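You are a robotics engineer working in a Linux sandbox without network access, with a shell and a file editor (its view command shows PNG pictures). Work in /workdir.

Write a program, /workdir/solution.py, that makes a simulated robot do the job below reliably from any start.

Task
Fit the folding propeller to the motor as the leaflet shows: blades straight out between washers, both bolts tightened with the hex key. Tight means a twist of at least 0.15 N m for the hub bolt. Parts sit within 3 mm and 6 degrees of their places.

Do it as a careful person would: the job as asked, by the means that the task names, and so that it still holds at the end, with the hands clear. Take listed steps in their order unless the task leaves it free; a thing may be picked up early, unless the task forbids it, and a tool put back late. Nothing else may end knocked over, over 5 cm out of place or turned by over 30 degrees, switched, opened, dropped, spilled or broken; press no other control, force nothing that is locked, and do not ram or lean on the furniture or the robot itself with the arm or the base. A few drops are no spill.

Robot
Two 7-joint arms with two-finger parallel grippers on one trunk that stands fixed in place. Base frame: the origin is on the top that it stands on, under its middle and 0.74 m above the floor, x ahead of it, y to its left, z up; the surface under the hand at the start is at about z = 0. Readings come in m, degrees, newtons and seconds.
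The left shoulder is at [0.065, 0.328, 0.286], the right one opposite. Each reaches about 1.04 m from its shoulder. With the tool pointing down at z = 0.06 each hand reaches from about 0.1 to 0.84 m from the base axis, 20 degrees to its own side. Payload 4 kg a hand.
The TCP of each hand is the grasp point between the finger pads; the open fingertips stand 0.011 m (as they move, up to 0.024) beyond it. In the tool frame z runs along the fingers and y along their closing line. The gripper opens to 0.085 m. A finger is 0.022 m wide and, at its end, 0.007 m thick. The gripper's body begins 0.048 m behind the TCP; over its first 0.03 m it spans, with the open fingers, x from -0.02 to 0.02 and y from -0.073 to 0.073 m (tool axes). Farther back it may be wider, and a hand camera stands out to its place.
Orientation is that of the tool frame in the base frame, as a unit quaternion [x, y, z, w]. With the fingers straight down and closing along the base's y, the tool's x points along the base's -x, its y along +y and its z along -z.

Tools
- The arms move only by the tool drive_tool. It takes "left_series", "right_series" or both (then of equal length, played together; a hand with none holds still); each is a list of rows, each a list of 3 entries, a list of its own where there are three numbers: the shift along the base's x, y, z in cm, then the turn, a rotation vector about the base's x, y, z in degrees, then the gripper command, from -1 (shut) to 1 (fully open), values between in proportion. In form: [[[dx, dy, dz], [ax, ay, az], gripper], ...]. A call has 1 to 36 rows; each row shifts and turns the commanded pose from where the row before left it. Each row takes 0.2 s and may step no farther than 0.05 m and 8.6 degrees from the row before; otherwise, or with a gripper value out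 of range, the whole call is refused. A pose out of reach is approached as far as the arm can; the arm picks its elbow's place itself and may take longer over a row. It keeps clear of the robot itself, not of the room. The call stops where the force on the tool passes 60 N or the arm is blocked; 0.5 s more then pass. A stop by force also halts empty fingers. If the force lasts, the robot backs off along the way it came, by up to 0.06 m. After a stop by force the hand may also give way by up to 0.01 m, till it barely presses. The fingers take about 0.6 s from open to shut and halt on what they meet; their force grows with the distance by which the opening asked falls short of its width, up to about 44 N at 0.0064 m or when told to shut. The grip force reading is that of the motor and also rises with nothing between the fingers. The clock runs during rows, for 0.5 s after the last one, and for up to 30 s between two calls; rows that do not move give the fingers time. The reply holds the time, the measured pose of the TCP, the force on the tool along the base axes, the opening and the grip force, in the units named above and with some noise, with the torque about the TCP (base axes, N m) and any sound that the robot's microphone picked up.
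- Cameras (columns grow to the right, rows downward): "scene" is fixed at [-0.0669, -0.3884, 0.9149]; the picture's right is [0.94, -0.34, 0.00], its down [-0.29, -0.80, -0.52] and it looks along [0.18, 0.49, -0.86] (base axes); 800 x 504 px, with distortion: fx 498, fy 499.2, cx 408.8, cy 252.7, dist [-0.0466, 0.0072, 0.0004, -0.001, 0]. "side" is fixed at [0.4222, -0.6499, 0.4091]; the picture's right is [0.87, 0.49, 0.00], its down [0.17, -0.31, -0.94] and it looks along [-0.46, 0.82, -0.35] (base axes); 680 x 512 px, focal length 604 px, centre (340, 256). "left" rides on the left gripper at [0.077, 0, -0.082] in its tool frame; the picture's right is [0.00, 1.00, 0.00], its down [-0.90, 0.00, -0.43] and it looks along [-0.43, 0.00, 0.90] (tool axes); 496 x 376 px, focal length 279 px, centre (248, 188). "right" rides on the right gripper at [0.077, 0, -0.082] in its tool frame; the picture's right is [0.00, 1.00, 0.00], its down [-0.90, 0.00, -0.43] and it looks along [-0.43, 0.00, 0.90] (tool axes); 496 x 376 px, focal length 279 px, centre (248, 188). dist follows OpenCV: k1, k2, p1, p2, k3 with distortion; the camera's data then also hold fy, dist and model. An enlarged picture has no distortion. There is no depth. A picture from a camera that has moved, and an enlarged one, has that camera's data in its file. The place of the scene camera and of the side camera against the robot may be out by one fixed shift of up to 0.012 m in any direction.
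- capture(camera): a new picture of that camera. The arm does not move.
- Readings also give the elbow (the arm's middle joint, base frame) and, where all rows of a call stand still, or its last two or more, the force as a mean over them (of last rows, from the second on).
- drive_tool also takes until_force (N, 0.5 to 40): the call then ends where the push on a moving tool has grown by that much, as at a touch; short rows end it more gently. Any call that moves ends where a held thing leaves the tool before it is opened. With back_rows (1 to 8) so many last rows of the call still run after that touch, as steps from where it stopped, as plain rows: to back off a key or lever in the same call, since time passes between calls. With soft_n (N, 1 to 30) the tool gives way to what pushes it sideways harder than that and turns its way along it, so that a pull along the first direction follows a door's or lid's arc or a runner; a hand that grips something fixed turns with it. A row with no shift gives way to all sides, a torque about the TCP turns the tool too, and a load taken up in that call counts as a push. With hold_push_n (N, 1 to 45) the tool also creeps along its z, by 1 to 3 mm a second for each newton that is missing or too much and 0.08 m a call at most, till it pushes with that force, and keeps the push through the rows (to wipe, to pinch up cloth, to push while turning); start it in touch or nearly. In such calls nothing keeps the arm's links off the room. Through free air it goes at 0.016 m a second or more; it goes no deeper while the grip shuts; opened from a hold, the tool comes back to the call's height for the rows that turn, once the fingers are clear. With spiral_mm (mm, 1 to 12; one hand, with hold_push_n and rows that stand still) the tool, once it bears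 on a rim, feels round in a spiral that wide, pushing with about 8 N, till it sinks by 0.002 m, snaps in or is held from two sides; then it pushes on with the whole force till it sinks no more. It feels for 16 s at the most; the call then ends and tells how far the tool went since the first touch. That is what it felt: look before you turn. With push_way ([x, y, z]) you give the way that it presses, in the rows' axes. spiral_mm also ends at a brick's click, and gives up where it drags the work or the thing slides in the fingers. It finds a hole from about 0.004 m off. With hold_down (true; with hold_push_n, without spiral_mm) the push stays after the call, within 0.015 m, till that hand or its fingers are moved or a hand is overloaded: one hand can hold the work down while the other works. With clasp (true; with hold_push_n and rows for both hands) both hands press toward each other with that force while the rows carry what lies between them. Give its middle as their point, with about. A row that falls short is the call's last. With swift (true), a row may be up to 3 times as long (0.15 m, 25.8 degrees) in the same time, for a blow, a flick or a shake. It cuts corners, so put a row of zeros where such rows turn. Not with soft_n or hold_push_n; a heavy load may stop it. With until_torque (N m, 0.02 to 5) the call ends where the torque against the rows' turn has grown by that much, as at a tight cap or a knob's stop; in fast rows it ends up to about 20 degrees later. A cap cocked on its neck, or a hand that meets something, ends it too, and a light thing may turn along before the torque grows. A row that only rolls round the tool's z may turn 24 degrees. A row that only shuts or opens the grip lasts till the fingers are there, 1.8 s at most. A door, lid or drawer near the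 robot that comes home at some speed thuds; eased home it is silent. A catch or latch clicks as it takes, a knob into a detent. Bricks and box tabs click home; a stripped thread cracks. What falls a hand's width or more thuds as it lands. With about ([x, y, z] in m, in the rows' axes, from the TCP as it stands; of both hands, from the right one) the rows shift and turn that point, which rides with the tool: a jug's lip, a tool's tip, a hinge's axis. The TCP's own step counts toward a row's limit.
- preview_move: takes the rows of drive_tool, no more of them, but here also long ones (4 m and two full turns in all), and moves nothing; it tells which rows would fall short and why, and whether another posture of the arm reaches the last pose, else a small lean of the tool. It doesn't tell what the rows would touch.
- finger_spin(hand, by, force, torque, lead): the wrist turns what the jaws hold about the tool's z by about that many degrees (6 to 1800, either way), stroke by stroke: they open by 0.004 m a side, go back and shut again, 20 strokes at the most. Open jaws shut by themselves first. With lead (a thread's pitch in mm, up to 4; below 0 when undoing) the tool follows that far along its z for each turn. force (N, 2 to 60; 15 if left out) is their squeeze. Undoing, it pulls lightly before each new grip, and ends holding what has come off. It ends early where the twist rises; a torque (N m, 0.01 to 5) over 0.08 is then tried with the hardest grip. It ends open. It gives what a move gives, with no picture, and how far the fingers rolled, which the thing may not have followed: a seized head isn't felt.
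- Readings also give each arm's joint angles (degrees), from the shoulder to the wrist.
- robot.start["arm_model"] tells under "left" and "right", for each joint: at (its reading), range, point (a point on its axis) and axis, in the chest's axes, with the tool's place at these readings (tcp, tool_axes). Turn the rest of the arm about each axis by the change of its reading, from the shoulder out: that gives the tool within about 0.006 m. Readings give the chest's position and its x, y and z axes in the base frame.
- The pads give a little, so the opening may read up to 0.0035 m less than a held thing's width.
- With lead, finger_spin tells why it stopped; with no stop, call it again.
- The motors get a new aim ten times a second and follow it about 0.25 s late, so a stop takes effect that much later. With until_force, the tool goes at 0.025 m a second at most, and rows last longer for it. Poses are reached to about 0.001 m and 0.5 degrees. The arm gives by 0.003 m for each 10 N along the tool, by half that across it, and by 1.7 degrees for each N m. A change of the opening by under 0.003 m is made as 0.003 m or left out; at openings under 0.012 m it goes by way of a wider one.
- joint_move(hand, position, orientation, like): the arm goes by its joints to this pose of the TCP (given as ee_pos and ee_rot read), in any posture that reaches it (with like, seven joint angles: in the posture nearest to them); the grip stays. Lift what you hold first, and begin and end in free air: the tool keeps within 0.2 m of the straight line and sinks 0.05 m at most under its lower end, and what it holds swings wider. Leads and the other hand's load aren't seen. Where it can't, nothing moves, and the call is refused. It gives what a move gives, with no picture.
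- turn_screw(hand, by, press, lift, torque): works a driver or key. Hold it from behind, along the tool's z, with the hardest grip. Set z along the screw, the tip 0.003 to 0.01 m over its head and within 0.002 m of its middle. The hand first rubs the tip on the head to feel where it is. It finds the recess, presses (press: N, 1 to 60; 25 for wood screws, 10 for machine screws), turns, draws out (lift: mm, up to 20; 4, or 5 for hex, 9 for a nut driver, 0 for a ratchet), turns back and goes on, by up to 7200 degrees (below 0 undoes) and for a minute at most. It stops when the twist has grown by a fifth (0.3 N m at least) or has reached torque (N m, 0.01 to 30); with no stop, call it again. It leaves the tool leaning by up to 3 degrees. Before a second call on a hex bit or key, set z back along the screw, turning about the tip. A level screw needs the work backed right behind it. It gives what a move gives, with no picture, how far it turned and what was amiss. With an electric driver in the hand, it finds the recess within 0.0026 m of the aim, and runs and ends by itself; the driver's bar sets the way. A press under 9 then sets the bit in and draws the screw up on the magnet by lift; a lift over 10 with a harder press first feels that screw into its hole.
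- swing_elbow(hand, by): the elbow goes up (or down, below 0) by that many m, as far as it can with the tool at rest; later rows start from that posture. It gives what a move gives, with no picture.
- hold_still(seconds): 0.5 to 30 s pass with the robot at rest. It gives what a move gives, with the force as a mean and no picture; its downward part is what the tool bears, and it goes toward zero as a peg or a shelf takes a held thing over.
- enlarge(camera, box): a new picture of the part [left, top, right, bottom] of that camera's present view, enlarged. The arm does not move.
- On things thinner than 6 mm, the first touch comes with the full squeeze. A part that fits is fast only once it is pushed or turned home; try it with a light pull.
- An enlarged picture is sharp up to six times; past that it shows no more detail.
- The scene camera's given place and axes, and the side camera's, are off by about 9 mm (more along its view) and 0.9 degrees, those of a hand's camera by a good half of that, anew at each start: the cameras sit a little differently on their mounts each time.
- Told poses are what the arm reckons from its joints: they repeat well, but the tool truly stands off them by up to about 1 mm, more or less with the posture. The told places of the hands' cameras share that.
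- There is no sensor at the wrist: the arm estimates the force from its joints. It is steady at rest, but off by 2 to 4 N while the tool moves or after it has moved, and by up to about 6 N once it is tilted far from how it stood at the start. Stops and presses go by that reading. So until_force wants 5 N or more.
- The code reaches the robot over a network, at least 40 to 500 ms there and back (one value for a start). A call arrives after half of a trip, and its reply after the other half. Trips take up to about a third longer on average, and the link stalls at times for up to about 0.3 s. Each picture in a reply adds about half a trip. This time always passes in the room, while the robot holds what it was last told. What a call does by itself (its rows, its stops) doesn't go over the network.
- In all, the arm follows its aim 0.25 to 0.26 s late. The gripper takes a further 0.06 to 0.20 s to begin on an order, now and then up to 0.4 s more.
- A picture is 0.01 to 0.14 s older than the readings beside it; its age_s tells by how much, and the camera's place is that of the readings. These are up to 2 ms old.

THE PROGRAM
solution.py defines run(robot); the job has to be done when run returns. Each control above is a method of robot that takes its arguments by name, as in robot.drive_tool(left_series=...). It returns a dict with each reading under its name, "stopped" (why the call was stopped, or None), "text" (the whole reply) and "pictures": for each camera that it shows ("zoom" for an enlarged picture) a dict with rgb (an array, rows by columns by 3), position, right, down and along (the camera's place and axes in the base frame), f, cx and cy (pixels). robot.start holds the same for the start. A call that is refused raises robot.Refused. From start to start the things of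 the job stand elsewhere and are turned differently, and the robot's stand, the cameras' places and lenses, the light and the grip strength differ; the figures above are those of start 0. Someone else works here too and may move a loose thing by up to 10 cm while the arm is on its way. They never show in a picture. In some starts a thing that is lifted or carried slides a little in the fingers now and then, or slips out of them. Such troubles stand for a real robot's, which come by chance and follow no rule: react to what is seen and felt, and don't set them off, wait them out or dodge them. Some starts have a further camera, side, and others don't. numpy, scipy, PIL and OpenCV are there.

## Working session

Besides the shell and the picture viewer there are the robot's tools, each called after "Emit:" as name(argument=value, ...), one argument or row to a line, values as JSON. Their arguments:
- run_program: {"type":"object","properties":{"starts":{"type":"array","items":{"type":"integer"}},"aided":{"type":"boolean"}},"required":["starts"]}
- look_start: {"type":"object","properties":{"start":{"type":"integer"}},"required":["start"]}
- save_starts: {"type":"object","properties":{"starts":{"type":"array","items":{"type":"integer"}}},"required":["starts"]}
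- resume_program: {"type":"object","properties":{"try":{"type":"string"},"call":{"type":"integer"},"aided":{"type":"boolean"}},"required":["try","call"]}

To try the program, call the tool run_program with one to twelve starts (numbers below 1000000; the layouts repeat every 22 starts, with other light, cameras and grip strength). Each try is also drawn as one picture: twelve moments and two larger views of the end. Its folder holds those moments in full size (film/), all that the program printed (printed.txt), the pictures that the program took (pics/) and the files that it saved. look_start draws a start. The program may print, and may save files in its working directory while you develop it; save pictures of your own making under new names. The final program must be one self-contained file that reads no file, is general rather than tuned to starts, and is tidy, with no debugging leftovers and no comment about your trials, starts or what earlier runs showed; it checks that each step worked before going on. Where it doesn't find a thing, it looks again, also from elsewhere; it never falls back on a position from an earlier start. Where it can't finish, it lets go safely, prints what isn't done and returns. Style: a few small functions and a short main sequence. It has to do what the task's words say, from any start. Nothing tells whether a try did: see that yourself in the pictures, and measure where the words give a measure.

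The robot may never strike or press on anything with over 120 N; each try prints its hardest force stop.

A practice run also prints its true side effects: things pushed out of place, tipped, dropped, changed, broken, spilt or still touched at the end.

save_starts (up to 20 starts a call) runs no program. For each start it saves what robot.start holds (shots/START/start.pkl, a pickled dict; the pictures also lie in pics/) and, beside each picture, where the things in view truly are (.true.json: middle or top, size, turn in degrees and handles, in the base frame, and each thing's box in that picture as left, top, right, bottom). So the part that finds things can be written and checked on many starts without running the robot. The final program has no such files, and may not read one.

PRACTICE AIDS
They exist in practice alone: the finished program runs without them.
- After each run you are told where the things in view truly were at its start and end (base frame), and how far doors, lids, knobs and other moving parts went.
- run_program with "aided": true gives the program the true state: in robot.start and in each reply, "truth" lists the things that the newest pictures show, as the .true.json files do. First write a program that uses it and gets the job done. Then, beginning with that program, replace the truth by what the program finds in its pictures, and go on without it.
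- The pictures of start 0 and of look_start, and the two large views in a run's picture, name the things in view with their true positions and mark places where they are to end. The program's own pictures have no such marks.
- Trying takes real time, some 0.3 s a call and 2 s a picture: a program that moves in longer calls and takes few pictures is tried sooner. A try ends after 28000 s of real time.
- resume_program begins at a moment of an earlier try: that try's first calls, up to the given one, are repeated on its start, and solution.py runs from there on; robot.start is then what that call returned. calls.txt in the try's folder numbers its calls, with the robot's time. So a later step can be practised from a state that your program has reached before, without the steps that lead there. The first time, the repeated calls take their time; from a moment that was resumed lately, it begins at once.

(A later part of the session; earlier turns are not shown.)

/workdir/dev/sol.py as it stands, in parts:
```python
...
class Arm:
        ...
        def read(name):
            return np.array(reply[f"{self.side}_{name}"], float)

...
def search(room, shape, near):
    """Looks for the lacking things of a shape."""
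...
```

Emit:
run_program(
  starts=[27,35,38,25],
  aided=true,
)

```text
start 27: the program ran to its end; ended at 2499 s after 1196 calls; force stops 0; side effects: none; picture: runs/069_start27/film.png
truly, at the start (base frame, m): propeller blade middle [0.174, 0.548, 0.007], turned -1.0 degrees; nylon washer middle [0.055, -0.075, 0.016], turned -90.0 degrees; nylon washer middle [0.102, -0.075, 0.016], turned -90.0 degrees; propeller blade middle [0.173, 0.7, 0.007], turned 158.0 degrees; nylon washer middle [0.055, -0.125, 0.016], turned -90.0 degrees; nylon washer middle [0.102, -0.125, 0.016], turned -90.0 degrees; clamp plate middle [0.025, 0.141, 0.004], turned 59.0 degrees; hub bolt middle [0.145, -0.075, 0.015], turned -90.0 degrees; hub bolt middle [0.149, -0.106, 0.011], turned 100.0 degrees; t-handle hex key middle [0.205, -0.1, 0.066], turned -90.0 degrees; leaflet middle [0.316, 0.217, 0.133], turned -90.0 degrees; tape measure middle [0.52, -0.27, 0.033], turned -107.0 degrees; washer carton middle [0.545, 0.755, 0.035], turned -86.0 degrees
truly, at the end (base frame, m): propeller blade middle [0.155, 0.386, 0.061], turned 90.0 degrees; nylon washer middle [0.155, 0.276, 0.053], turned -44.0 degrees; nylon washer middle [0.155, 0.223, 0.053], turned 78.0 degrees; propeller blade middle [0.155, 0.114, 0.061], turned -90.0 degrees; nylon washer middle [0.154, 0.223, 0.066], turned 88.0 degrees; nylon washer middle [0.155, 0.277, 0.066], turned 114.0 degrees; clamp plate middle [0.155, 0.25, 0.071], turned -90.0 degrees; hub bolt middle [0.155, 0.223, 0.078], turned 45.0 degrees; hub bolt middle [0.155, 0.277, 0.078], turned -60.0 degrees
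Trying again: the washer has moved.
calls 1196 time 2499.2 cpu 322

start 35: the program ran to its end; ended at 1995 s after 875 calls; force stops 0; side effects: fp key on the floor; picture: runs/069_start35/film.png
truly, at the start (base frame, m): propeller blade middle [0.19, -0.524, 0.007], turned 154.0 degrees; nylon washer middle [0.245, 0.075, 0.016], turned 90.0 degrees; nylon washer middle [0.198, 0.075, 0.016], turned 90.0 degrees; propeller blade middle [0.212, -0.679, 0.007], turned -160.0 degrees; nylon washer middle [0.245, 0.125, 0.016], turned 90.0 degrees; nylon washer middle [0.198, 0.125, 0.016], turned 90.0 degrees; clamp plate middle [0.265, -0.094, 0.004], turned -36.0 degrees; hub bolt middle [0.134, 0.076, 0.012], turned 143.0 degrees; hub bolt middle [0.138, 0.115, 0.012], turned 156.0 degrees
truly, at the end (base frame, m): propeller blade middle [0.145, -0.387, 0.061], turned -90.0 degrees; nylon washer middle [0.145, -0.277, 0.053], turned 75.0 degrees; nylon washer middle [0.145, -0.223, 0.066], turned -70.0 degrees; propeller blade middle [0.148, -0.114, 0.061], turned 89.0 degrees; nylon washer middle [0.145, -0.277, 0.066], turned 163.0 degrees; nylon washer middle [0.145, -0.224, 0.053], turned -47.0 degrees; clamp plate middle [0.145, -0.25, 0.071], turned -90.0 degrees; hub bolt middle [0.145, -0.223, 0.078], turned -150.0 degrees; hub bolt middle [0.145, -0.277, 0.078], turned -44.0 degrees
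Trying again: the washer has moved.
Trying again: the washer has moved.
Trying again: the bolt has moved.
Stopped: a hex key is nowhere to be seen. Not done: put the key in its tube, tighten a bolt.
calls 875 time 1994.5 cpu 212

start 38: the program ran to its end; ended at 1105 s after 560 calls; force stops 0; side effects: fp high1 on the floor; picture: runs/069_start38/film.png
truly, at the start (base frame, m): propeller blade middle [0.204, 0.012, 0.007], turned -158.0 degrees; nylon washer middle [0.245, 0.575, 0.016], turned 90.0 degrees; nylon washer middle [0.198, 0.575, 0.016], turned 90.0 degrees; propeller blade middle [0.085, -0.175, 0.007], turned -152.0 degrees; nylon washer middle [0.245, 0.625, 0.016], turned 90.0 degrees; nylon washer middle [0.198, 0.625, 0.016], turned 90.0 degrees; clamp plate middle [0.162, 0.514, 0.004], turned 164.0 degrees; hub bolt middle [0.155, 0.575, 0.015], turned 90.0 degrees; hub bolt middle [0.155, 0.625, 0.015], turned 90.0 degrees; t-handle hex key middle [0.095, 0.6, 0.066], turned 90.0 degrees; tape measure middle [-0.22, 0.77, 0.033], turned 73.0 degrees
truly, at the end (base frame, m): propeller blade middle [0.146, 0.387, 0.061], turned 90.0 degrees; nylon washer middle [0.145, 0.223, 0.053], turned -58.0 degrees; nylon washer middle [0.145, 0.277, 0.053], turned 169.0 degrees; propeller blade middle [0.144, 0.114, 0.061], turned -90.0 degrees; nylon washer middle [0.245, 0.625, 0.016], turned 90.0 degrees; nylon washer middle [0.923, -0.025, -0.726], turned -39.0 degrees; clamp plate middle [0.162, 0.514, 0.004], turned 164.0 degrees; hub bolt middle [0.155, 0.575, 0.015], turned 90.0 degrees; hub bolt middle [0.155, 0.625, 0.015], turned 90.0 degrees
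Trying again: the washer has moved.
Stopped: a washer is nowhere to be seen. Not done: fit a washer, fit a washer, fit a clamp plate, fit a bolt, fit a bolt, tighten a bolt, tighten a bolt.
calls 560 time 1105.3 cpu 237

start 25: the program ran to its end; ended at 3443 s after 1448 calls; force stops 0; side effects: none; picture: runs/069_start25/film.png
truly, at the start (base frame, m): propeller blade middle [0.262, 0.03, 0.007], turned -13.0 degrees; nylon washer middle [0.055, -0.575, 0.016], turned -90.0 degrees; nylon washer middle [0.102, -0.575, 0.016], turned -90.0 degrees; propeller blade middle [0.245, 0.218, 0.007], turned 47.0 degrees; nylon washer middle [0.055, -0.625, 0.016], turned -90.0 degrees; nylon washer middle [0.102, -0.625, 0.016], turned -90.0 degrees; clamp plate middle [0.056, -0.119, 0.004], turned -58.0 degrees; hub bolt middle [0.145, -0.575, 0.015], turned -90.0 degrees; hub bolt middle [0.164, -0.625, 0.012], turned -15.0 degrees; leaflet middle [0.431, -0.37, 0.133], turned -78.0 degrees; t-handle hex key middle [0.205, -0.6, 0.066], turned -90.0 degrees
truly, at the end (base frame, m): propeller blade middle [0.153, -0.387, 0.061], turned -91.0 degrees; nylon washer middle [0.155, -0.277, 0.053], turned -16.0 degrees; nylon washer middle [0.155, -0.223, 0.066], turned -27.0 degrees; propeller blade middle [0.155, -0.113, 0.061], turned 90.0 degrees; nylon washer middle [0.155, -0.277, 0.066], turned -109.0 degrees; nylon washer middle [0.155, -0.223, 0.053], turned 155.0 degrees; clamp plate middle [0.155, -0.25, 0.071], turned 90.0 degrees; hub bolt middle [0.155, -0.223, 0.078], turned -105.0 degrees; hub bolt middle [0.155, -0.277, 0.078], turned 0.0 degrees; t-handle hex key middle [0.206, -0.6, 0.066], turned -90.0 degrees
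Trying again: the washer has moved.
Trying again: the right arm finds no free way.
Trying again: the bolt has moved.
calls 1448 time 3443.4 cpu 429
```

```bash
cd /workdir; cat > dev/dr.py <<'E'
"""one line per mishap"""
import sys,re,glob
for d in sorted(sum((glob.glob('/workdir/runs/'+a) for a in sys.argv[1:]),[])):
    print('==',d[14:]); out=[]; last=None
    for l in open(d+'/trace.txt'):
        n=int(l[1:l.index(']')]); l=re.sub(r'\s+',' ',l).replace('[ ','[').replace('. ',' ').replace('.]',']')
        if m:=re.search(r'STEP \d+ .* (\d+) t ',l):
            if m[1]!=last: out.append('\n%d S%s'%(n,m[1])); last=m[1]
        elif m:=re.search(r'DROP (\w)',l): out.append('DROP')
        elif m:=re.search(r'\] found (\[.*?\]) slant (\d+)(?: TRUE-seen \[(.*?)\].*tilt (\d+))?',l):
            e=max(abs(float(x)) for x in m[3].split()) if m[3] else None
            out.append('F%s%s°%s'%(m[1],m[2],'?' if e is None else '' if e<3 and abs(int(m[2])%180-int(m[4])%180)<20 else '(off %.0f true %s°)'%(e,m[4])))
        elif '] drag' in l: out.append('drag')
        elif '] swing' in l: out.append('swing')
        elif '] pick' in l: out.append('p')
        elif m:=re.search(r'!! in (\w+) : (.*)',l):
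            if not (out[-1] in('DROP','drag') and 'is lost' in m[2]): out.append('!%s%s'%(m[1],'' if 'is lost' in m[2] else '('+m[2].strip()[:34]+')'))
        elif m:=re.search(r'\] tight (\w)',l): out.append(m[1])
    print(re.sub(r'\n\d+ S\d+ p ?(?=\n)','',' '.join(out))); print(open(d+'/printed.txt').read().strip().split('\n')[-1][:100])
E
python3 dev/dr.py '069_*'
```

```text
== 069_start25

43 S1 p DROP F[103 -550 9]14° p 
88 S2 p DROP F[264 -169 1]0° p 
186 S5 p DROP F[288 -390 1]0° p DROP F[241 -350 1]0° p !pick F[277 -398 1]0° p !pick F[280 -400 1]0° p 
295 S6 p !pick(the washer has moved) p 
325 S7 p DROP F[74 -165 9]7° p 
389 S8 p DROP F[274 -392 6]75° p DROP F[271 60 6]90° p p 
507 S9 p !set_down(the bolt does not go onto its seat) !travel(the right arm finds no free way) F[142 -625 19]127°(off 3 true 37°) p !pick(the bolt has moved) p !set_down F[150 -625 19]74°(off 3 true 75°) p DROP F[-42 -750 6]74°(off 7 true 180°) p !set_down F[172 -675 6]75° p p 
846 S10 p DROP F[348 -496 27]180° 
893 S3 
893 S10 drag F[349 -500 27]180° drag F[350 -507 27]180° drag F[350 -501 27]180° drag F[309 -545 27]180° p !pick F[309 -545 27]180° p DROP F[373 -595 27]180° p DROP F[379 -700 10]89° p DROP F[99 -599 8]87°(off 8 true 90°) drag F[96 -590 8]87°(off 10 true 91°) drag F[103 -596 14]90° p p 
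1439 S3
calls 1448 time 3443.4 cpu 429
== 069_start27
F[147 -107 11]90° 
47 S1 p DROP F[222 311 1]0° p !pick F[222 311 1]0° p !pick F[223 310 1]0° p DROP F[122 339 9]0° !plan_drag F[121 339 9]0° !plan_drag F[121 339 9]0° !plan_drag F[121 340 9]0° !plan_drag F[121 340 9]0° p 
164 S2 !plan_drag F[122 339 9]0° drag F[144 351 9]0° p !travel F[267 363 1]0° p DROP F[282 320 1]0° p !pick F[341 378 1]0° p 
268 S3 p DROP F[178 524 6]0° p DROP F[186 366 39]20° p !set_down F[352 307 6]0° p 
434 S4 p DROP F[164 116 54]12° p !set_down F[311 -137 6]0° p DROP F[316 -124 6]0° p 
586 S5 p !pick F[91 -186 1]0° p DROP F[170 21 1]0° p !travel F[134 185 9]0° drag F[96 185 6]18°(off 1 true 158°) p !pick(the washer has moved) p 
758 S6 drag F[225 21 1]0° p 
840 S9 p DROP F[175 -240 6]75° p DROP F[149 -234 6]90° p p p 
1003 S10 p DROP F[303 -53 8]87° p p DROP F[257 -108 13]90° p
calls 1196 time 2499.2 cpu 322
== 069_start35

42 S1 p DROP F[190 42 7]18° p 
87 S2 p DROP F[51 -198 3]2° p 
185 S5 p DROP F[173 -254 50]22°(off 1 true 161°) drag F[172 -254 52]22°(off 2 true 162°) drag F[173 -254 52]3°(off 2 true 162°) drag F[222 -280 1]0° p 
286 S6 p !pick(the washer has moved) p DROP F[212 -116 4]15°(off 3 true 180°) p !pick(the washer has moved) p 
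339 S7 p DROP F[236 -135 4]0° p 
390 S8 p !pick F[104 66 11]90° p DROP F[185 84 11]90° p DROP F[125 258 6]90° p p p 
549 S9 p p DROP F[186 8 8]180° drag F[239 -14 8]180°? drag F[249 -31 6]75° p !pick(the bolt has moved) p DROP F[193 30 6]90° p p 
768 S10 p DROP !search(a hex key is nowhere to be seen)
calls 875 time 1994.5 cpu 212
== 069_start38

43 S1 p DROP F[241 332 1]0° p DROP F[142 329 9]0° p !pick F[155 329 12]14° p !pick(the washer has moved) p 
171 S3 p !pick F[172 -52 6]0° p DROP F[130 -104 6]0° p !set_down F[270 -146 6]0° p 
349 S5 p DROP !search(a washer is nowhere to be seen)
calls 560 time 1105.3 cpu 237
```

```bash
cd /workdir; ls; ls dev dev/src; wc -l dev/src/*.py; cat dev/full.py; cat dev/build.py
```

```text
dev
pics
runs
shots
solution.py
start0
dev:
__pycache__
arg.txt
b1.py
b2.py
b3.py
b4.py
b5.py
build.py
c1.py
c2.py
c3.py
c4.py
c5.py
c6.py
c7.py
c8.py
c9.py
cal8.npy
calL.npy
calR.npy
dbg.py
dr.py
e_tmp.py
ed.py
exp_bolt.py
fake.py
fit.py
flip.py
full.py
fullstress.py
g1.py
k1.py
k2.py
k3.py
k4.py
k5.py
k6.py
kin.py
kk.sh
knock.py
ks.sh
l1.py
l2.py
l3.py
l4.py
lib.py
m1.py
m2.py
motors.pkl
multistress.py
o1.py
o10.py
o11.py
o12.py
o13.py
o14.py
o15.py
o16.py
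o17.py
o18.py
o19.py
o2.py
o20.py
o21.py
o22.py
o23.py
o24.py
o25.py
o26.py
o3.py
o4.py
o5.py
o6.py
o7.py
o8.py
o9.py
ov.py
p1.py
p2.py
p3.py
p4.py
p5.py
p6.py
r1.py
r2.py
res.sh
s1.py
s2.py
s3.py
s4.py
s5.py
s6.py
s7.py
sk.sh
sol.py
src
src_bak1
src_bak2
src_bak3
src_bak4
src_bak5
src_bak6
src_bak7
src_bak8
src_bak9
stress.py
t1.py
t2.py
t3.py
t4.py
t5.py
tr.py
v1.py
w1.py
x1.py

dev/src:
a_geometry.py
b_shapes.py
c_pictures.py
d_arms.py
e_room.py
f_planning.py
g_finding.py
h_handling.py
i_key.py
j_main.py
   168 dev/src/a_geometry.py
   167 dev/src/b_shapes.py
   191 dev/src/c_pictures.py
   216 dev/src/d_arms.py
   160 dev/src/e_room.py
   322 dev/src/f_planning.py
   298 dev/src/g_finding.py
   299 dev/src/h_handling.py
   140 dev/src/i_key.py
    96 dev/src/j_main.py
  2057 total
import sys,os; os.environ['OMP_NUM_THREADS']='1'; sys.path.insert(0,'/workdir/dev')
import sol,dbg,time; dbg.hook()
def run(robot):
    r=dbg.Counting(robot); sol.run(r); print('calls',r.n,'time',r.t,'cpu %.0f'%time.process_time())
import glob
s=''.join(open(f).read() for f in sorted(glob.glob('/workdir/dev/src/*.py')))
open('/workdir/dev/sol.py','w').write(s.rstrip('\n')+'\n')
```

```bash
cd /workdir; python3 dev/build.py; cp dev/sol.py solution.py; cat dev/src/a_geometry.py dev/src/b_shapes.py
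```

```text
"""Fits the folding propeller to the motor and tightens both bolts with the hex key.

Lengths are in mm and angles in degrees. A pose is a 4 x 4 matrix in the base frame.
The sections: geometry, shapes, pictures, arms, room, planning, finding, handling, key work, main.
"""
from collections import namedtuple
from contextlib import suppress
from functools import cached_property
from itertools import accumulate, islice, product, takewhile

import cv2
import numpy as np
from numpy.linalg import inv, norm
from scipy.spatial import ConvexHull
from scipy.spatial.distance import cdist
from scipy.spatial.transform import Rotation

DICE = np.random.default_rng(1)


class Trouble(Exception):
    """A step did not work."""


class Lost(Trouble):
    """A thing is not where it was taken to be."""

    def __init__(self, thing):
        super().__init__(f"a {thing.shape.name} is lost")
        self.thing = thing


# ---------------------------------------------------------------- geometry

def pose(place=(0, 0, 0), turn=(0, 0, 0)):
    T = np.eye(4)
    T[:3, :3] = Rotation.from_rotvec(turn, degrees=True).as_matrix()
    T[:3, 3] = place
    return T


def at(x=0.0, y=0.0, z=0.0, yaw=0.0):
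    c, s = np.cos(np.radians(yaw)), np.sin(np.radians(yaw))
    return np.array([[c, -s, 0, x], [s, c, 0, y], [0, 0, 1, z], [0, 0, 0, 1.0]])


def put(T, points):
    return np.asarray(points, float) @ T[:3, :3].T + T[:3, 3]


def nudged(T, step):
    """T shifted by step[:3] and turned about its own origin by step[3:], in the base axes."""
    N = pose(turn=step[3:]) @ T
    N[:3, 3] = T[:3, 3] + step[:3]
    return N


def step_between(A, B):
    """The step that nudges pose A into pose B."""
    turn = Rotation.from_matrix(B[:3, :3] @ A[:3, :3].T).as_rotvec(degrees=True)
    return np.r_[B[:3, 3] - A[:3, 3], turn]


def distance(A, B):
    return norm(A[:3, 3] - B[:3, 3])


def heading(vector):
    return np.degrees(np.arctan2(vector[1], vector[0]))


def slant(T):
    """How far the pose's z axis is from straight up."""
    return np.degrees(np.arccos(np.clip(T[2, 2], -1, 1)))


def pointing_down(tilt):
    """The tool turned fingers down, the camera on the -x side and raised by the tilt."""
    return pose(turn=(0, 180 + tilt, 0))


def rotations(axis, angles):
    """Rotation matrices about one axis, for many angles."""
    x, y, z = axis
    K, a = np.array([[0, -z, y], [z, 0, -x], [-y, x, 0]]), np.radians(angles)[:, None, None]
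    return np.eye(3) + np.sin(a) * K + (1 - np.cos(a)) * (K @ K)


def circle(radius, z, x=0.0, y=0.0, corners=32):
    a = np.linspace(0, 2 * np.pi, corners, endpoint=False)
    return np.c_[x + radius * np.cos(a), y + radius * np.sin(a), np.full(corners, float(z))]


def oval(z):
    """The outline that the hub's bar and the clamp plate share."""
    rim = circle(17, z, corners=36) @ at(yaw=5)[:3, :3].T
    rim[:, 0] += POST * np.sign(rim[:, 0])
    return rim


def prism(rim, bottom):
    return np.vstack([rim, rim * (1, 1, 0) + (0, 0, bottom)])


def rod(radius, bottom, top, x=0.0, y=0.0):
    return prism(circle(radius, top, x, y), bottom)


def block(xs, ys, zs):
    return np.array(list(product(xs, ys, zs)), float)


def rounded(solid, radius):
    """A solid grown by a radius on all sides."""
    ways = np.array([way for way in product((-1, 0, 1), repeat=3) if any(way)])
    return (solid[:, None] + radius * ways / norm(ways, axis=1)[:, None]).reshape(-1, 3)


def skin(solid, spacing):
    """Points all over the surface of a convex solid."""
    points = []
    for a, b, c in solid[ConvexHull(solid).simplices]:
        t = np.linspace(0, 1, int(2 * max(norm(b - a), norm(c - a), norm(c - b)) / spacing) + 2)
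        u, v = (w.reshape(-1, 1) for w in np.meshgrid(t, t))
        points.append((a + u * (b - a) + v * (c - a))[(u + v)[:, 0] <= 1.0001])
    points = np.vstack(points)
    return points[np.unique(np.round(points / spacing), axis=0, return_index=True)[1]]


def bounds(solids, rounding=0.0):
    """Rows of middle, half size and corner radius of the box round each solid."""
    return np.array([[*(s.max(0) + s.min(0)) / 2, *np.ptp(s, axis=0) / 2, rounding] for s in solids])


def box_distance(points, boxes):
    """For each point, how far it is from the nearest of the boxes."""
    out = np.maximum(np.abs(points[:, None] - boxes[:, :3]) - boxes[:, 3:6], 0)
    return (np.sqrt((out * out).sum(2)) - boxes[:, 6]).min(1)


def heights(solids, project, size):
    """A map of the top heights of the solids, where project gives the pixels of their points."""
    image = np.zeros(size[::-1], np.float32)
    for solid in sorted(solids, key=lambda s: s[:, 2].max()):
        outline = cv2.convexHull(project(solid).clip(-9999, 9999).astype(np.int32))
        cv2.fillConvexPoly(image, outline, max(solid[:, 2].max(), 0.1))
    return image


def rested(points, solids):
    """The motion that lifts a thing with these points from the bare table onto the solids that stand there."""
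    foot = points.mean(0) * (1, 1, 0)
    relief = cv2.erode(heights(solids, lambda p: (p - foot)[:, :2] + 200, (400, 400)), None)
    x, y, _ = (points - foot).T
    under = relief[(y + 200).astype(int).clip(0, 399), (x + 200).astype(int).clip(0, 399)]
    if np.ptp(under) == 0:
        return at(z=under[0])
    facets = ConvexHull(np.vstack([np.c_[x, y, under], (0, 0, -9)])).equations
    *normal, offset = max(facets[facets[:, 2] > 0.1], key=lambda facet: facet[3] / facet[2])
    return pose(foot - (0, 0, offset / normal[2]), np.degrees(np.cross((0, 0, 1), normal))) @ at(*-foot)


def beads(a, b, radius):
    """A row of balls (x, y, z, radius) from a to b."""
    count = int(norm(np.subtract(b, a)) / (0.45 * radius)) + 2
    return np.c_[np.linspace(a, b, count), np.full(count, float(radius))]


# ---------------------------------------------------------------- shapes

POST = 27.0         # from the motor's axis to each post
REST = 177.0        # from the motor's axis to each blade rest
BAR_TOP, POST_TOP, RIG_TOP = 52.0, 70.3, 8.0
TRAY_TOP, SLEEVE_TOP, TUBE_TOP = 5.0, 12.5, 45.0
WASHER_THICK, ROOT_THICK, PLATE_THICK = 2.5, 10.0, 8.0
SHANK, BOLT_LONG, PITCH = 12.0, 20.0, 1.25
BLADE_LONG, KEY_LONG = 234.5, 122.0
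PEGS = [at(x, y, 15.0) for x in (-103, -150) for y in (-25, 25)]     # in the tray's frame
SLEEVES = [at(-60, y, TRAY_TOP) for y in (-25, 25)]
HOLES = [at(x, 0, 1) for x in (POST, -POST)]                         # in the clamp plate's frame


class Shape:
    """A rigid thing, as convex solids, and the edges and colours by which a picture shows it.

    rims: closed edges, each with 1 if it is brighter inside, -1 if darker, 0 if either.
    outlined: the solids whose silhouette counts as an edge too, each with the same kind of number.
    paint: pairs of a colour and points that show it. A search begins from the first colour.
    spins: the turns about z that leave the thing looking the same.
    """

    def __init__(self, name, solids=(), rims=(), outlined=(), paint=(), spins=(0,), spacing=3.0):
        self.name, self.solids, self.rims, self.outlined = name, solids, rims, outlined
        self.paint, self.spins = paint, spins
        self.boxes = bounds(solids) if solids else None
        self.points = np.vstack([skin(s, spacing) for s in solids]) if solids else None

    def placed(self, T):
        return [put(T, s) for s in self.solids]


def blade_solids():
    """The root ring, then the airfoil between stations of x, half chord, half thickness, twist and height."""
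    stations = [(13, 10.7, 3, 0, 6), (35, 12.1, 2.7, 7, 6), (60, 20, 2.5, 17, 6.3), (90, 22, 2.2, 15, 6),
                (130, 20, 1.9, 11, 5.3), (170, 16.6, 1.5, 8, 4.6), (207, 12.2, 1.2, 4, 4.2),
                (227.5, 8, 1, 3, 4), (234.5, 3.3, 0.8, 3, 4)]
    cuts = [put(pose((x, 0, z), (twist, 0, 0)), circle(1, 0, corners=12)[:, ::-1] * (0, chord, thick))
            for x, chord, thick, twist, z in stations]
    return [rod(16, 0, ROOT_THICK)] + [np.vstack(pair) for pair in zip(cuts, cuts[1:])]


def rig_solids():
    """The base plate, the motor with its bar and posts, and the blade rests with their lips."""
    motor = [block((-200, 200), (-52, 52), (RIG_TOP - 1, RIG_TOP)), rod(46, RIG_TOP, 42),
             block((-8, 8), (-54, 54), (RIG_TOP, 30))]
    bar = [prism(oval(BAR_TOP), 42)] + [rod(6.5, BAR_TOP, POST_TOP, x) for x in (-POST, POST)]
    rests = [block((x - 8, x + 8), (-26, 26), (RIG_TOP, 54)) for x in (-REST, REST)]
    lips = [block((x - 8, x + 8), (y - 2, y + 2), (54, 60)) for x in (-REST, REST) for y in (-24, 24)]
    return motor + bar + rests + lips


def tray_solids():
    """The base plate, the key's tube, the washers' pegs and the bolts' sleeves."""
    pegs = [rod(6.5, TRAY_TOP, 18, *T[:2, 3]) for T in PEGS]
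    sleeves = [rod(6.5, TRAY_TOP, SLEEVE_TOP, *T[:2, 3]) for T in SLEEVES]
    return [block((-180, 30), (-51.8, 51.8), (TRAY_TOP - 1, TRAY_TOP)), rod(6.5, TRAY_TOP, TUBE_TOP)] + pegs + sleeves


def frame(xs, ys, z):
    return block(xs, ys, (z,))[[0, 1, 3, 2]]


def leaflet_face(heights, ys):
    return np.array([(0.7 * z, y, z) for z in heights for y in ys], float)


def fallen_key(name, T, blue):
    """The key as it rests in the pose T, with points that show its handle."""
    return Shape(name, KEY.placed(T), outlined=list(zip(KEY.placed(T), (0, -1))),
                 paint=[("blue", put(T, blue)), ("dim", put(T, block((0,), (0,), 50 + 45 * ALONG)))])


ROUND = tuple(range(0, 360, 15))
BOLT_SOLIDS = [rod(6.5, SHANK, BOLT_LONG), np.vstack([rod(3.7, 1.8, SHANK), circle(2.2, 0)])]
KEY_SOLIDS = [rounded(block((-35, 35), (-4, 4), (KEY_LONG - 13, KEY_LONG - 5)), 5), prism(circle(3.46, KEY_LONG - 18, corners=6), 0)]
ALONG = np.linspace(-1, 1, 9)
BOLT_LYING = pose((-BOLT_LONG / 2, 0, 6.5), (0, 90, 0))             # on its side, the head toward +x
BOLT_TIPPED = pose((-9.6, 0, 3.1), (0, 74.5, 0))                    # the same, with the tip on the ground
BLADE_ROLLED = pose((0, 0, 2.2), (-12.5, 2.5, 0))                   # how a blade seems to rest when it lies upside down
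KEY_LYING = pose((-85, 0, 3.0), (0, 87, 0)) @ at(yaw=90)            # on its side, with the handle flat
KEY_UPENDED = pose((0, 0, KEY_LONG), (180, 0, 0))                   # standing on its handle

WASHER = Shape("washer", [rod(15, 0, WASHER_THICK)], spins=ROUND,
               rims=[(circle(15, WASHER_THICK), 1), (circle(7, WASHER_THICK), -1)],
               paint=[("light", circle(11, WASHER_THICK)), ("shade", circle(18, 0))])
BLADE = Shape("blade", blade_solids(), outlined=[(solid, 0) for solid in blade_solids()[1:]], spacing=4,
              rims=[(circle(6.9, ROOT_THICK), 0), (circle(16, ROOT_THICK), 0)],
              paint=[("orange", block((209, 216, 223), (-4, 4), (5,))), ("dark", circle(11, ROOT_THICK, corners=8)),
                     ("dark", block(120 + 75 * ALONG, (-9, 0, 9), (6,)))])
PLATE = Shape("clamp plate", [prism(oval(PLATE_THICK), 0)], spins=(0, 180),
              rims=[(oval(PLATE_THICK), 0)] + [(circle(4.3, PLATE_THICK, x), 0) for x in (-POST, POST)],
              paint=[("red", block(34 * ALONG, (-10, 10), (PLATE_THICK,))), ("red", block((-39, 39), (-3, 3), (PLATE_THICK,)))])
BOLT = Shape("bolt", BOLT_SOLIDS, outlined=[(solid, 1) for solid in BOLT_SOLIDS], spins=ROUND, spacing=2,
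             rims=[(circle(6.45, BOLT_LONG), 0)],
             paint=[("light", np.vstack([block((0,), (-4, 0, 4), (14, 16, 18)), block((0,), (-2, 0, 2), (3, 6, 9))])),
                    ("shade", np.vstack([block((0,), (-8.5, 8.5), (13, 16, 19)), block((0,), (-6, 6), (3, 6, 9))]))])
KEY = Shape("hex key", KEY_SOLIDS, outlined=list(zip(KEY_SOLIDS, (0, -1))), spins=(0, 180),
            paint=[("blue", block(35 * ALONG, (-4, 4), (KEY_LONG - 3,)))])
RIG = Shape("motor", rig_solids(), spacing=4,
            rims=[(frame((-200, 200), (-52, 52), RIG_TOP), 0), (oval(BAR_TOP), 1)],
            paint=[("yellow", block((x - 4, x + 4), 20 * ALONG, (54,))) for x in (-REST, REST)])
TRAY = Shape("tray", tray_solids(), rims=[(frame((-180, 30), (-51.8, 51.8), TRAY_TOP), 0)],
             paint=[("blue", block((-3, 3), (-3, 3), (TRAY_TOP + KEY_LONG - 3,))),
                    ("grey", block(-95 + 75 * ALONG, (-44, 0, 44), (TRAY_TOP,))),
                    ("green", block(-95 + 75 * ALONG, (-58, 58), (0,))),
                    ("grey", block((-176,), 8 * ALONG, (TRAY_TOP,))), ("green", block((-186,), 8 * ALONG, (0,)))])
LEAFLET = Shape("leaflet", [np.vstack([leaflet_face((0, 265), (-210, 210)), block((185,), (-210, 210), (0,))])], spacing=20,
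                paint=[("grey", leaflet_face((3, 10, 25, 50), np.linspace(-206, 206, 22))),
                       ("grey", leaflet_face((4, 10, 20, 40, 70, 100), (-206, -190, 190, 206))),
                       ("green", block((-4, -12, -30), np.linspace(-206, 206, 22), (0,))),
                       ("green", block((-2, 3), (-260, -230, -214, 214, 230, 260), (0,)))])

BLANK_FACE = Shape("underside", paint=[("red", block(12 * ALONG, 3.5 * ALONG, (PLATE_THICK,)))])     # where the plate says TOP
HEAD = Shape("bolt head", rims=[(circle(6.4, 0), 1)])
HELD_KEY = Shape("held key", KEY_SOLIDS, outlined=KEY.outlined + [(prism(circle(3.46, 5, corners=6), 0), -1)] * 3)  # tip weighs most
LYING_KEY = fallen_key("lying key", KEY_LYING, block(35 * ALONG, (6,), (KEY_LONG - 13, KEY_LONG - 5)))
UPENDED_KEY = fallen_key("upended key", KEY_UPENDED, block(35 * ALONG, (-4, 4), (KEY_LONG - 15,)))

LYING = {BOLT: BOLT_LYING, KEY: KEY_LYING}      # things that are used upright
RESTS = {       # the ways in which a large thing may come to rest: how it looks then, and its pose in that shape's frame
    BLADE: [(BLADE, at())], PLATE: [(PLATE, at())], KEY: [(KEY, at()), (LYING_KEY, KEY_LYING), (UPENDED_KEY, KEY_UPENDED)]}
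COUNT = {RIG: 1, TRAY: 1, KEY: 1, LEAFLET: 1, BLADE: 2, PLATE: 1, WASHER: 4, BOLT: 2}
MARKS = {       # what shows, from close by, where the seats on a thing are
    PLATE: PLATE,
    RIG: Shape("posts", rims=[(circle(4.7, POST_TOP, x), -1) for x in (-POST, POST)]),
    TRAY: Shape("bores", rims=[(circle(3.7, SLEEVE_TOP, *T[:2, 3]), -1) for T in SLEEVES] + [(circle(4.1, TUBE_TOP), -1)])}


def finger_reach(gap):
    """How far the fingertips stand beyond the TCP."""
    return np.interp(gap, (0, 21, 30, 42.4, 64.5, 85.3), (24, 24, 23.5, 22.3, 18, 11))


def finger_solids(gap):
    """Pads, finger backs and lower links, in the tool's frame."""
    g, tip = gap / 2, finger_reach(gap)
    sizes = [(11, 6.5, 38, 0), (8, 13, 45, 6), (14, 31, 62, 39)]
    return [block((-x, x), (side * g, side * (g + thick)), (tip - back, tip - front))
            for x, thick, back, front in sizes for side in (-1, 1)]


def hand_boxes(gap):
    """The whole hand up to the wrist, in the tool's frame."""
    tip, wide = finger_reach(gap), 61 + 0.14 * gap
    waist = (gap / 2 + 31 + wide) / 2
    body = [block((-19, 19), (-waist, waist), (tip - 76, tip - 60)), block((-8, 8), (-wide, wide), (-92, tip - 74)),
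            block((-19, 19), (-42, 42), (-100, -48)), block((-53, -30), (-16, 16), (-120, -81)),
            block((37, 97), (-14, 14), (-118, -82)), block((30, 79), (-44, 44), (-168, -134))]
    tubes = [(0, 0, -195, 0, 0, 65, 38), (0, 0, -295, 0, 0, 15, 46)]
    return np.vstack([bounds(finger_solids(gap) + body), tubes])


def pad_marks(gap):
    """The light flanks of both pads, as the hand's camera sees them."""
    tip = finger_reach(gap) - 3.8
    flanks = [block((11,), (s * (gap / 2 + 1.37), s * (gap / 2 + 6.38)), (tip - 33.8, tip)) for s in (-1, 1)]
    return Shape("fingers", rims=[(flank[[0, 1, 3, 2]], 0) for flank in flanks])


MAST = np.vstack([beads((0, 0, -10), (0, 0, 15), 50), beads((0, 0, 50), (0, 0, 80), 42),
                  beads((-110, -18, 100), (55, -18, 100), 15), beads((-110, 18, 100), (55, 18, 100), 15),
                  beads((-10, 0, 110), (-170, 0, 730), 23), beads((-170, 0, 730), (-170, 0, 850), 25),
                  beads((-130, -60, 880), (-130, 60, 880), 90)])
```

Emit:
run_program(
  starts=[61,49],
)

```text
start 61: the program ran to its end; ended at 1278 s after 649 calls; force stops 0; side effects: none; picture: runs/070_start61/film.png
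truly, at the start (base frame, m): propeller blade middle [0.076, 0.54, 0.007], turned -19.0 degrees; nylon washer middle [0.055, -0.075, 0.016], turned -90.0 degrees; nylon washer middle [0.102, -0.075, 0.016], turned -90.0 degrees; propeller blade middle [0.119, 0.742, 0.007], turned 127.0 degrees; nylon washer middle [0.055, -0.125, 0.016], turned -90.0 degrees; nylon washer middle [0.102, -0.125, 0.016], turned -90.0 degrees; clamp plate middle [0.208, 0.027, 0.004], turned -138.0 degrees; hub bolt middle [0.145, -0.075, 0.015], turned -90.0 degrees; hub bolt middle [0.145, -0.125, 0.015], turned -90.0 degrees; leaflet middle [0.374, 0.343, 0.133], turned -74.0 degrees; t-handle hex key middle [0.205, -0.1, 0.066], turned -90.0 degrees; washer carton middle [0.545, 0.755, 0.035], turned -86.0 degrees; tape measure middle [0.52, -0.27, 0.033], turned -107.0 degrees
truly, at the end (base frame, m): propeller blade middle [0.154, 0.114, 0.061], turned -90.0 degrees; nylon washer middle [0.155, 0.222, 0.053], turned -89.0 degrees; nylon washer middle [0.155, 0.278, 0.053], turned -58.0 degrees; propeller blade middle [0.155, 0.386, 0.061], turned 90.0 degrees; nylon washer middle [0.155, 0.223, 0.065], turned 102.0 degrees; nylon washer middle [0.155, 0.277, 0.065], turned 118.0 degrees; clamp plate middle [0.154, 0.25, 0.07], turned 90.0 degrees; hub bolt middle [0.155, 0.223, 0.072], turned 12.0 degrees; hub bolt middle [0.155, 0.277, 0.072], turned 12.0 degrees
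Trying again: the right arm finds no free way.

start 49: the program ran to its end; ended at 2263 s after 1079 calls; force stops 0; side effects: none; picture: runs/070_start49/film.png
truly, at the start (base frame, m): propeller blade middle [0.174, 0.548, 0.007], turned -1.0 degrees; nylon washer middle [0.055, -0.075, 0.016], turned -90.0 degrees; nylon washer middle [0.102, -0.075, 0.016], turned -90.0 degrees; propeller blade middle [0.173, 0.7, 0.007], turned 158.0 degrees; nylon washer middle [0.055, -0.125, 0.016], turned -90.0 degrees; nylon washer middle [0.102, -0.125, 0.016], turned -90.0 degrees; clamp plate middle [0.025, 0.141, 0.004], turned 59.0 degrees; hub bolt middle [0.145, -0.075, 0.015], turned -90.0 degrees; hub bolt middle [0.149, -0.107, 0.011], turned 100.0 degrees; t-handle hex key middle [0.205, -0.1, 0.066], turned -90.0 degrees; leaflet middle [0.315, 0.222, 0.133], turned -90.0 degrees; washer carton middle [0.545, 0.755, 0.035], turned -86.0 degrees; tape measure middle [0.52, -0.27, 0.033], turned -107.0 degrees
truly, at the end (base frame, m): propeller blade middle [0.155, 0.114, 0.061], turned -90.0 degrees; nylon washer middle [0.155, 0.277, 0.053], turned -57.0 degrees; nylon washer middle [0.155, 0.223, 0.053], turned -105.0 degrees; propeller blade middle [0.155, 0.387, 0.061], turned 90.0 degrees; nylon washer middle [0.155, 0.277, 0.065], turned 113.0 degrees; nylon washer middle [0.156, 0.223, 0.065], turned 97.0 degrees; clamp plate middle [0.155, 0.25, 0.07], turned -90.0 degrees; hub bolt middle [0.155, 0.223, 0.072], turned -5.0 degrees; hub bolt middle [0.155, 0.277, 0.072], turned 38.0 degrees
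Trying again: the bolt has moved.
```

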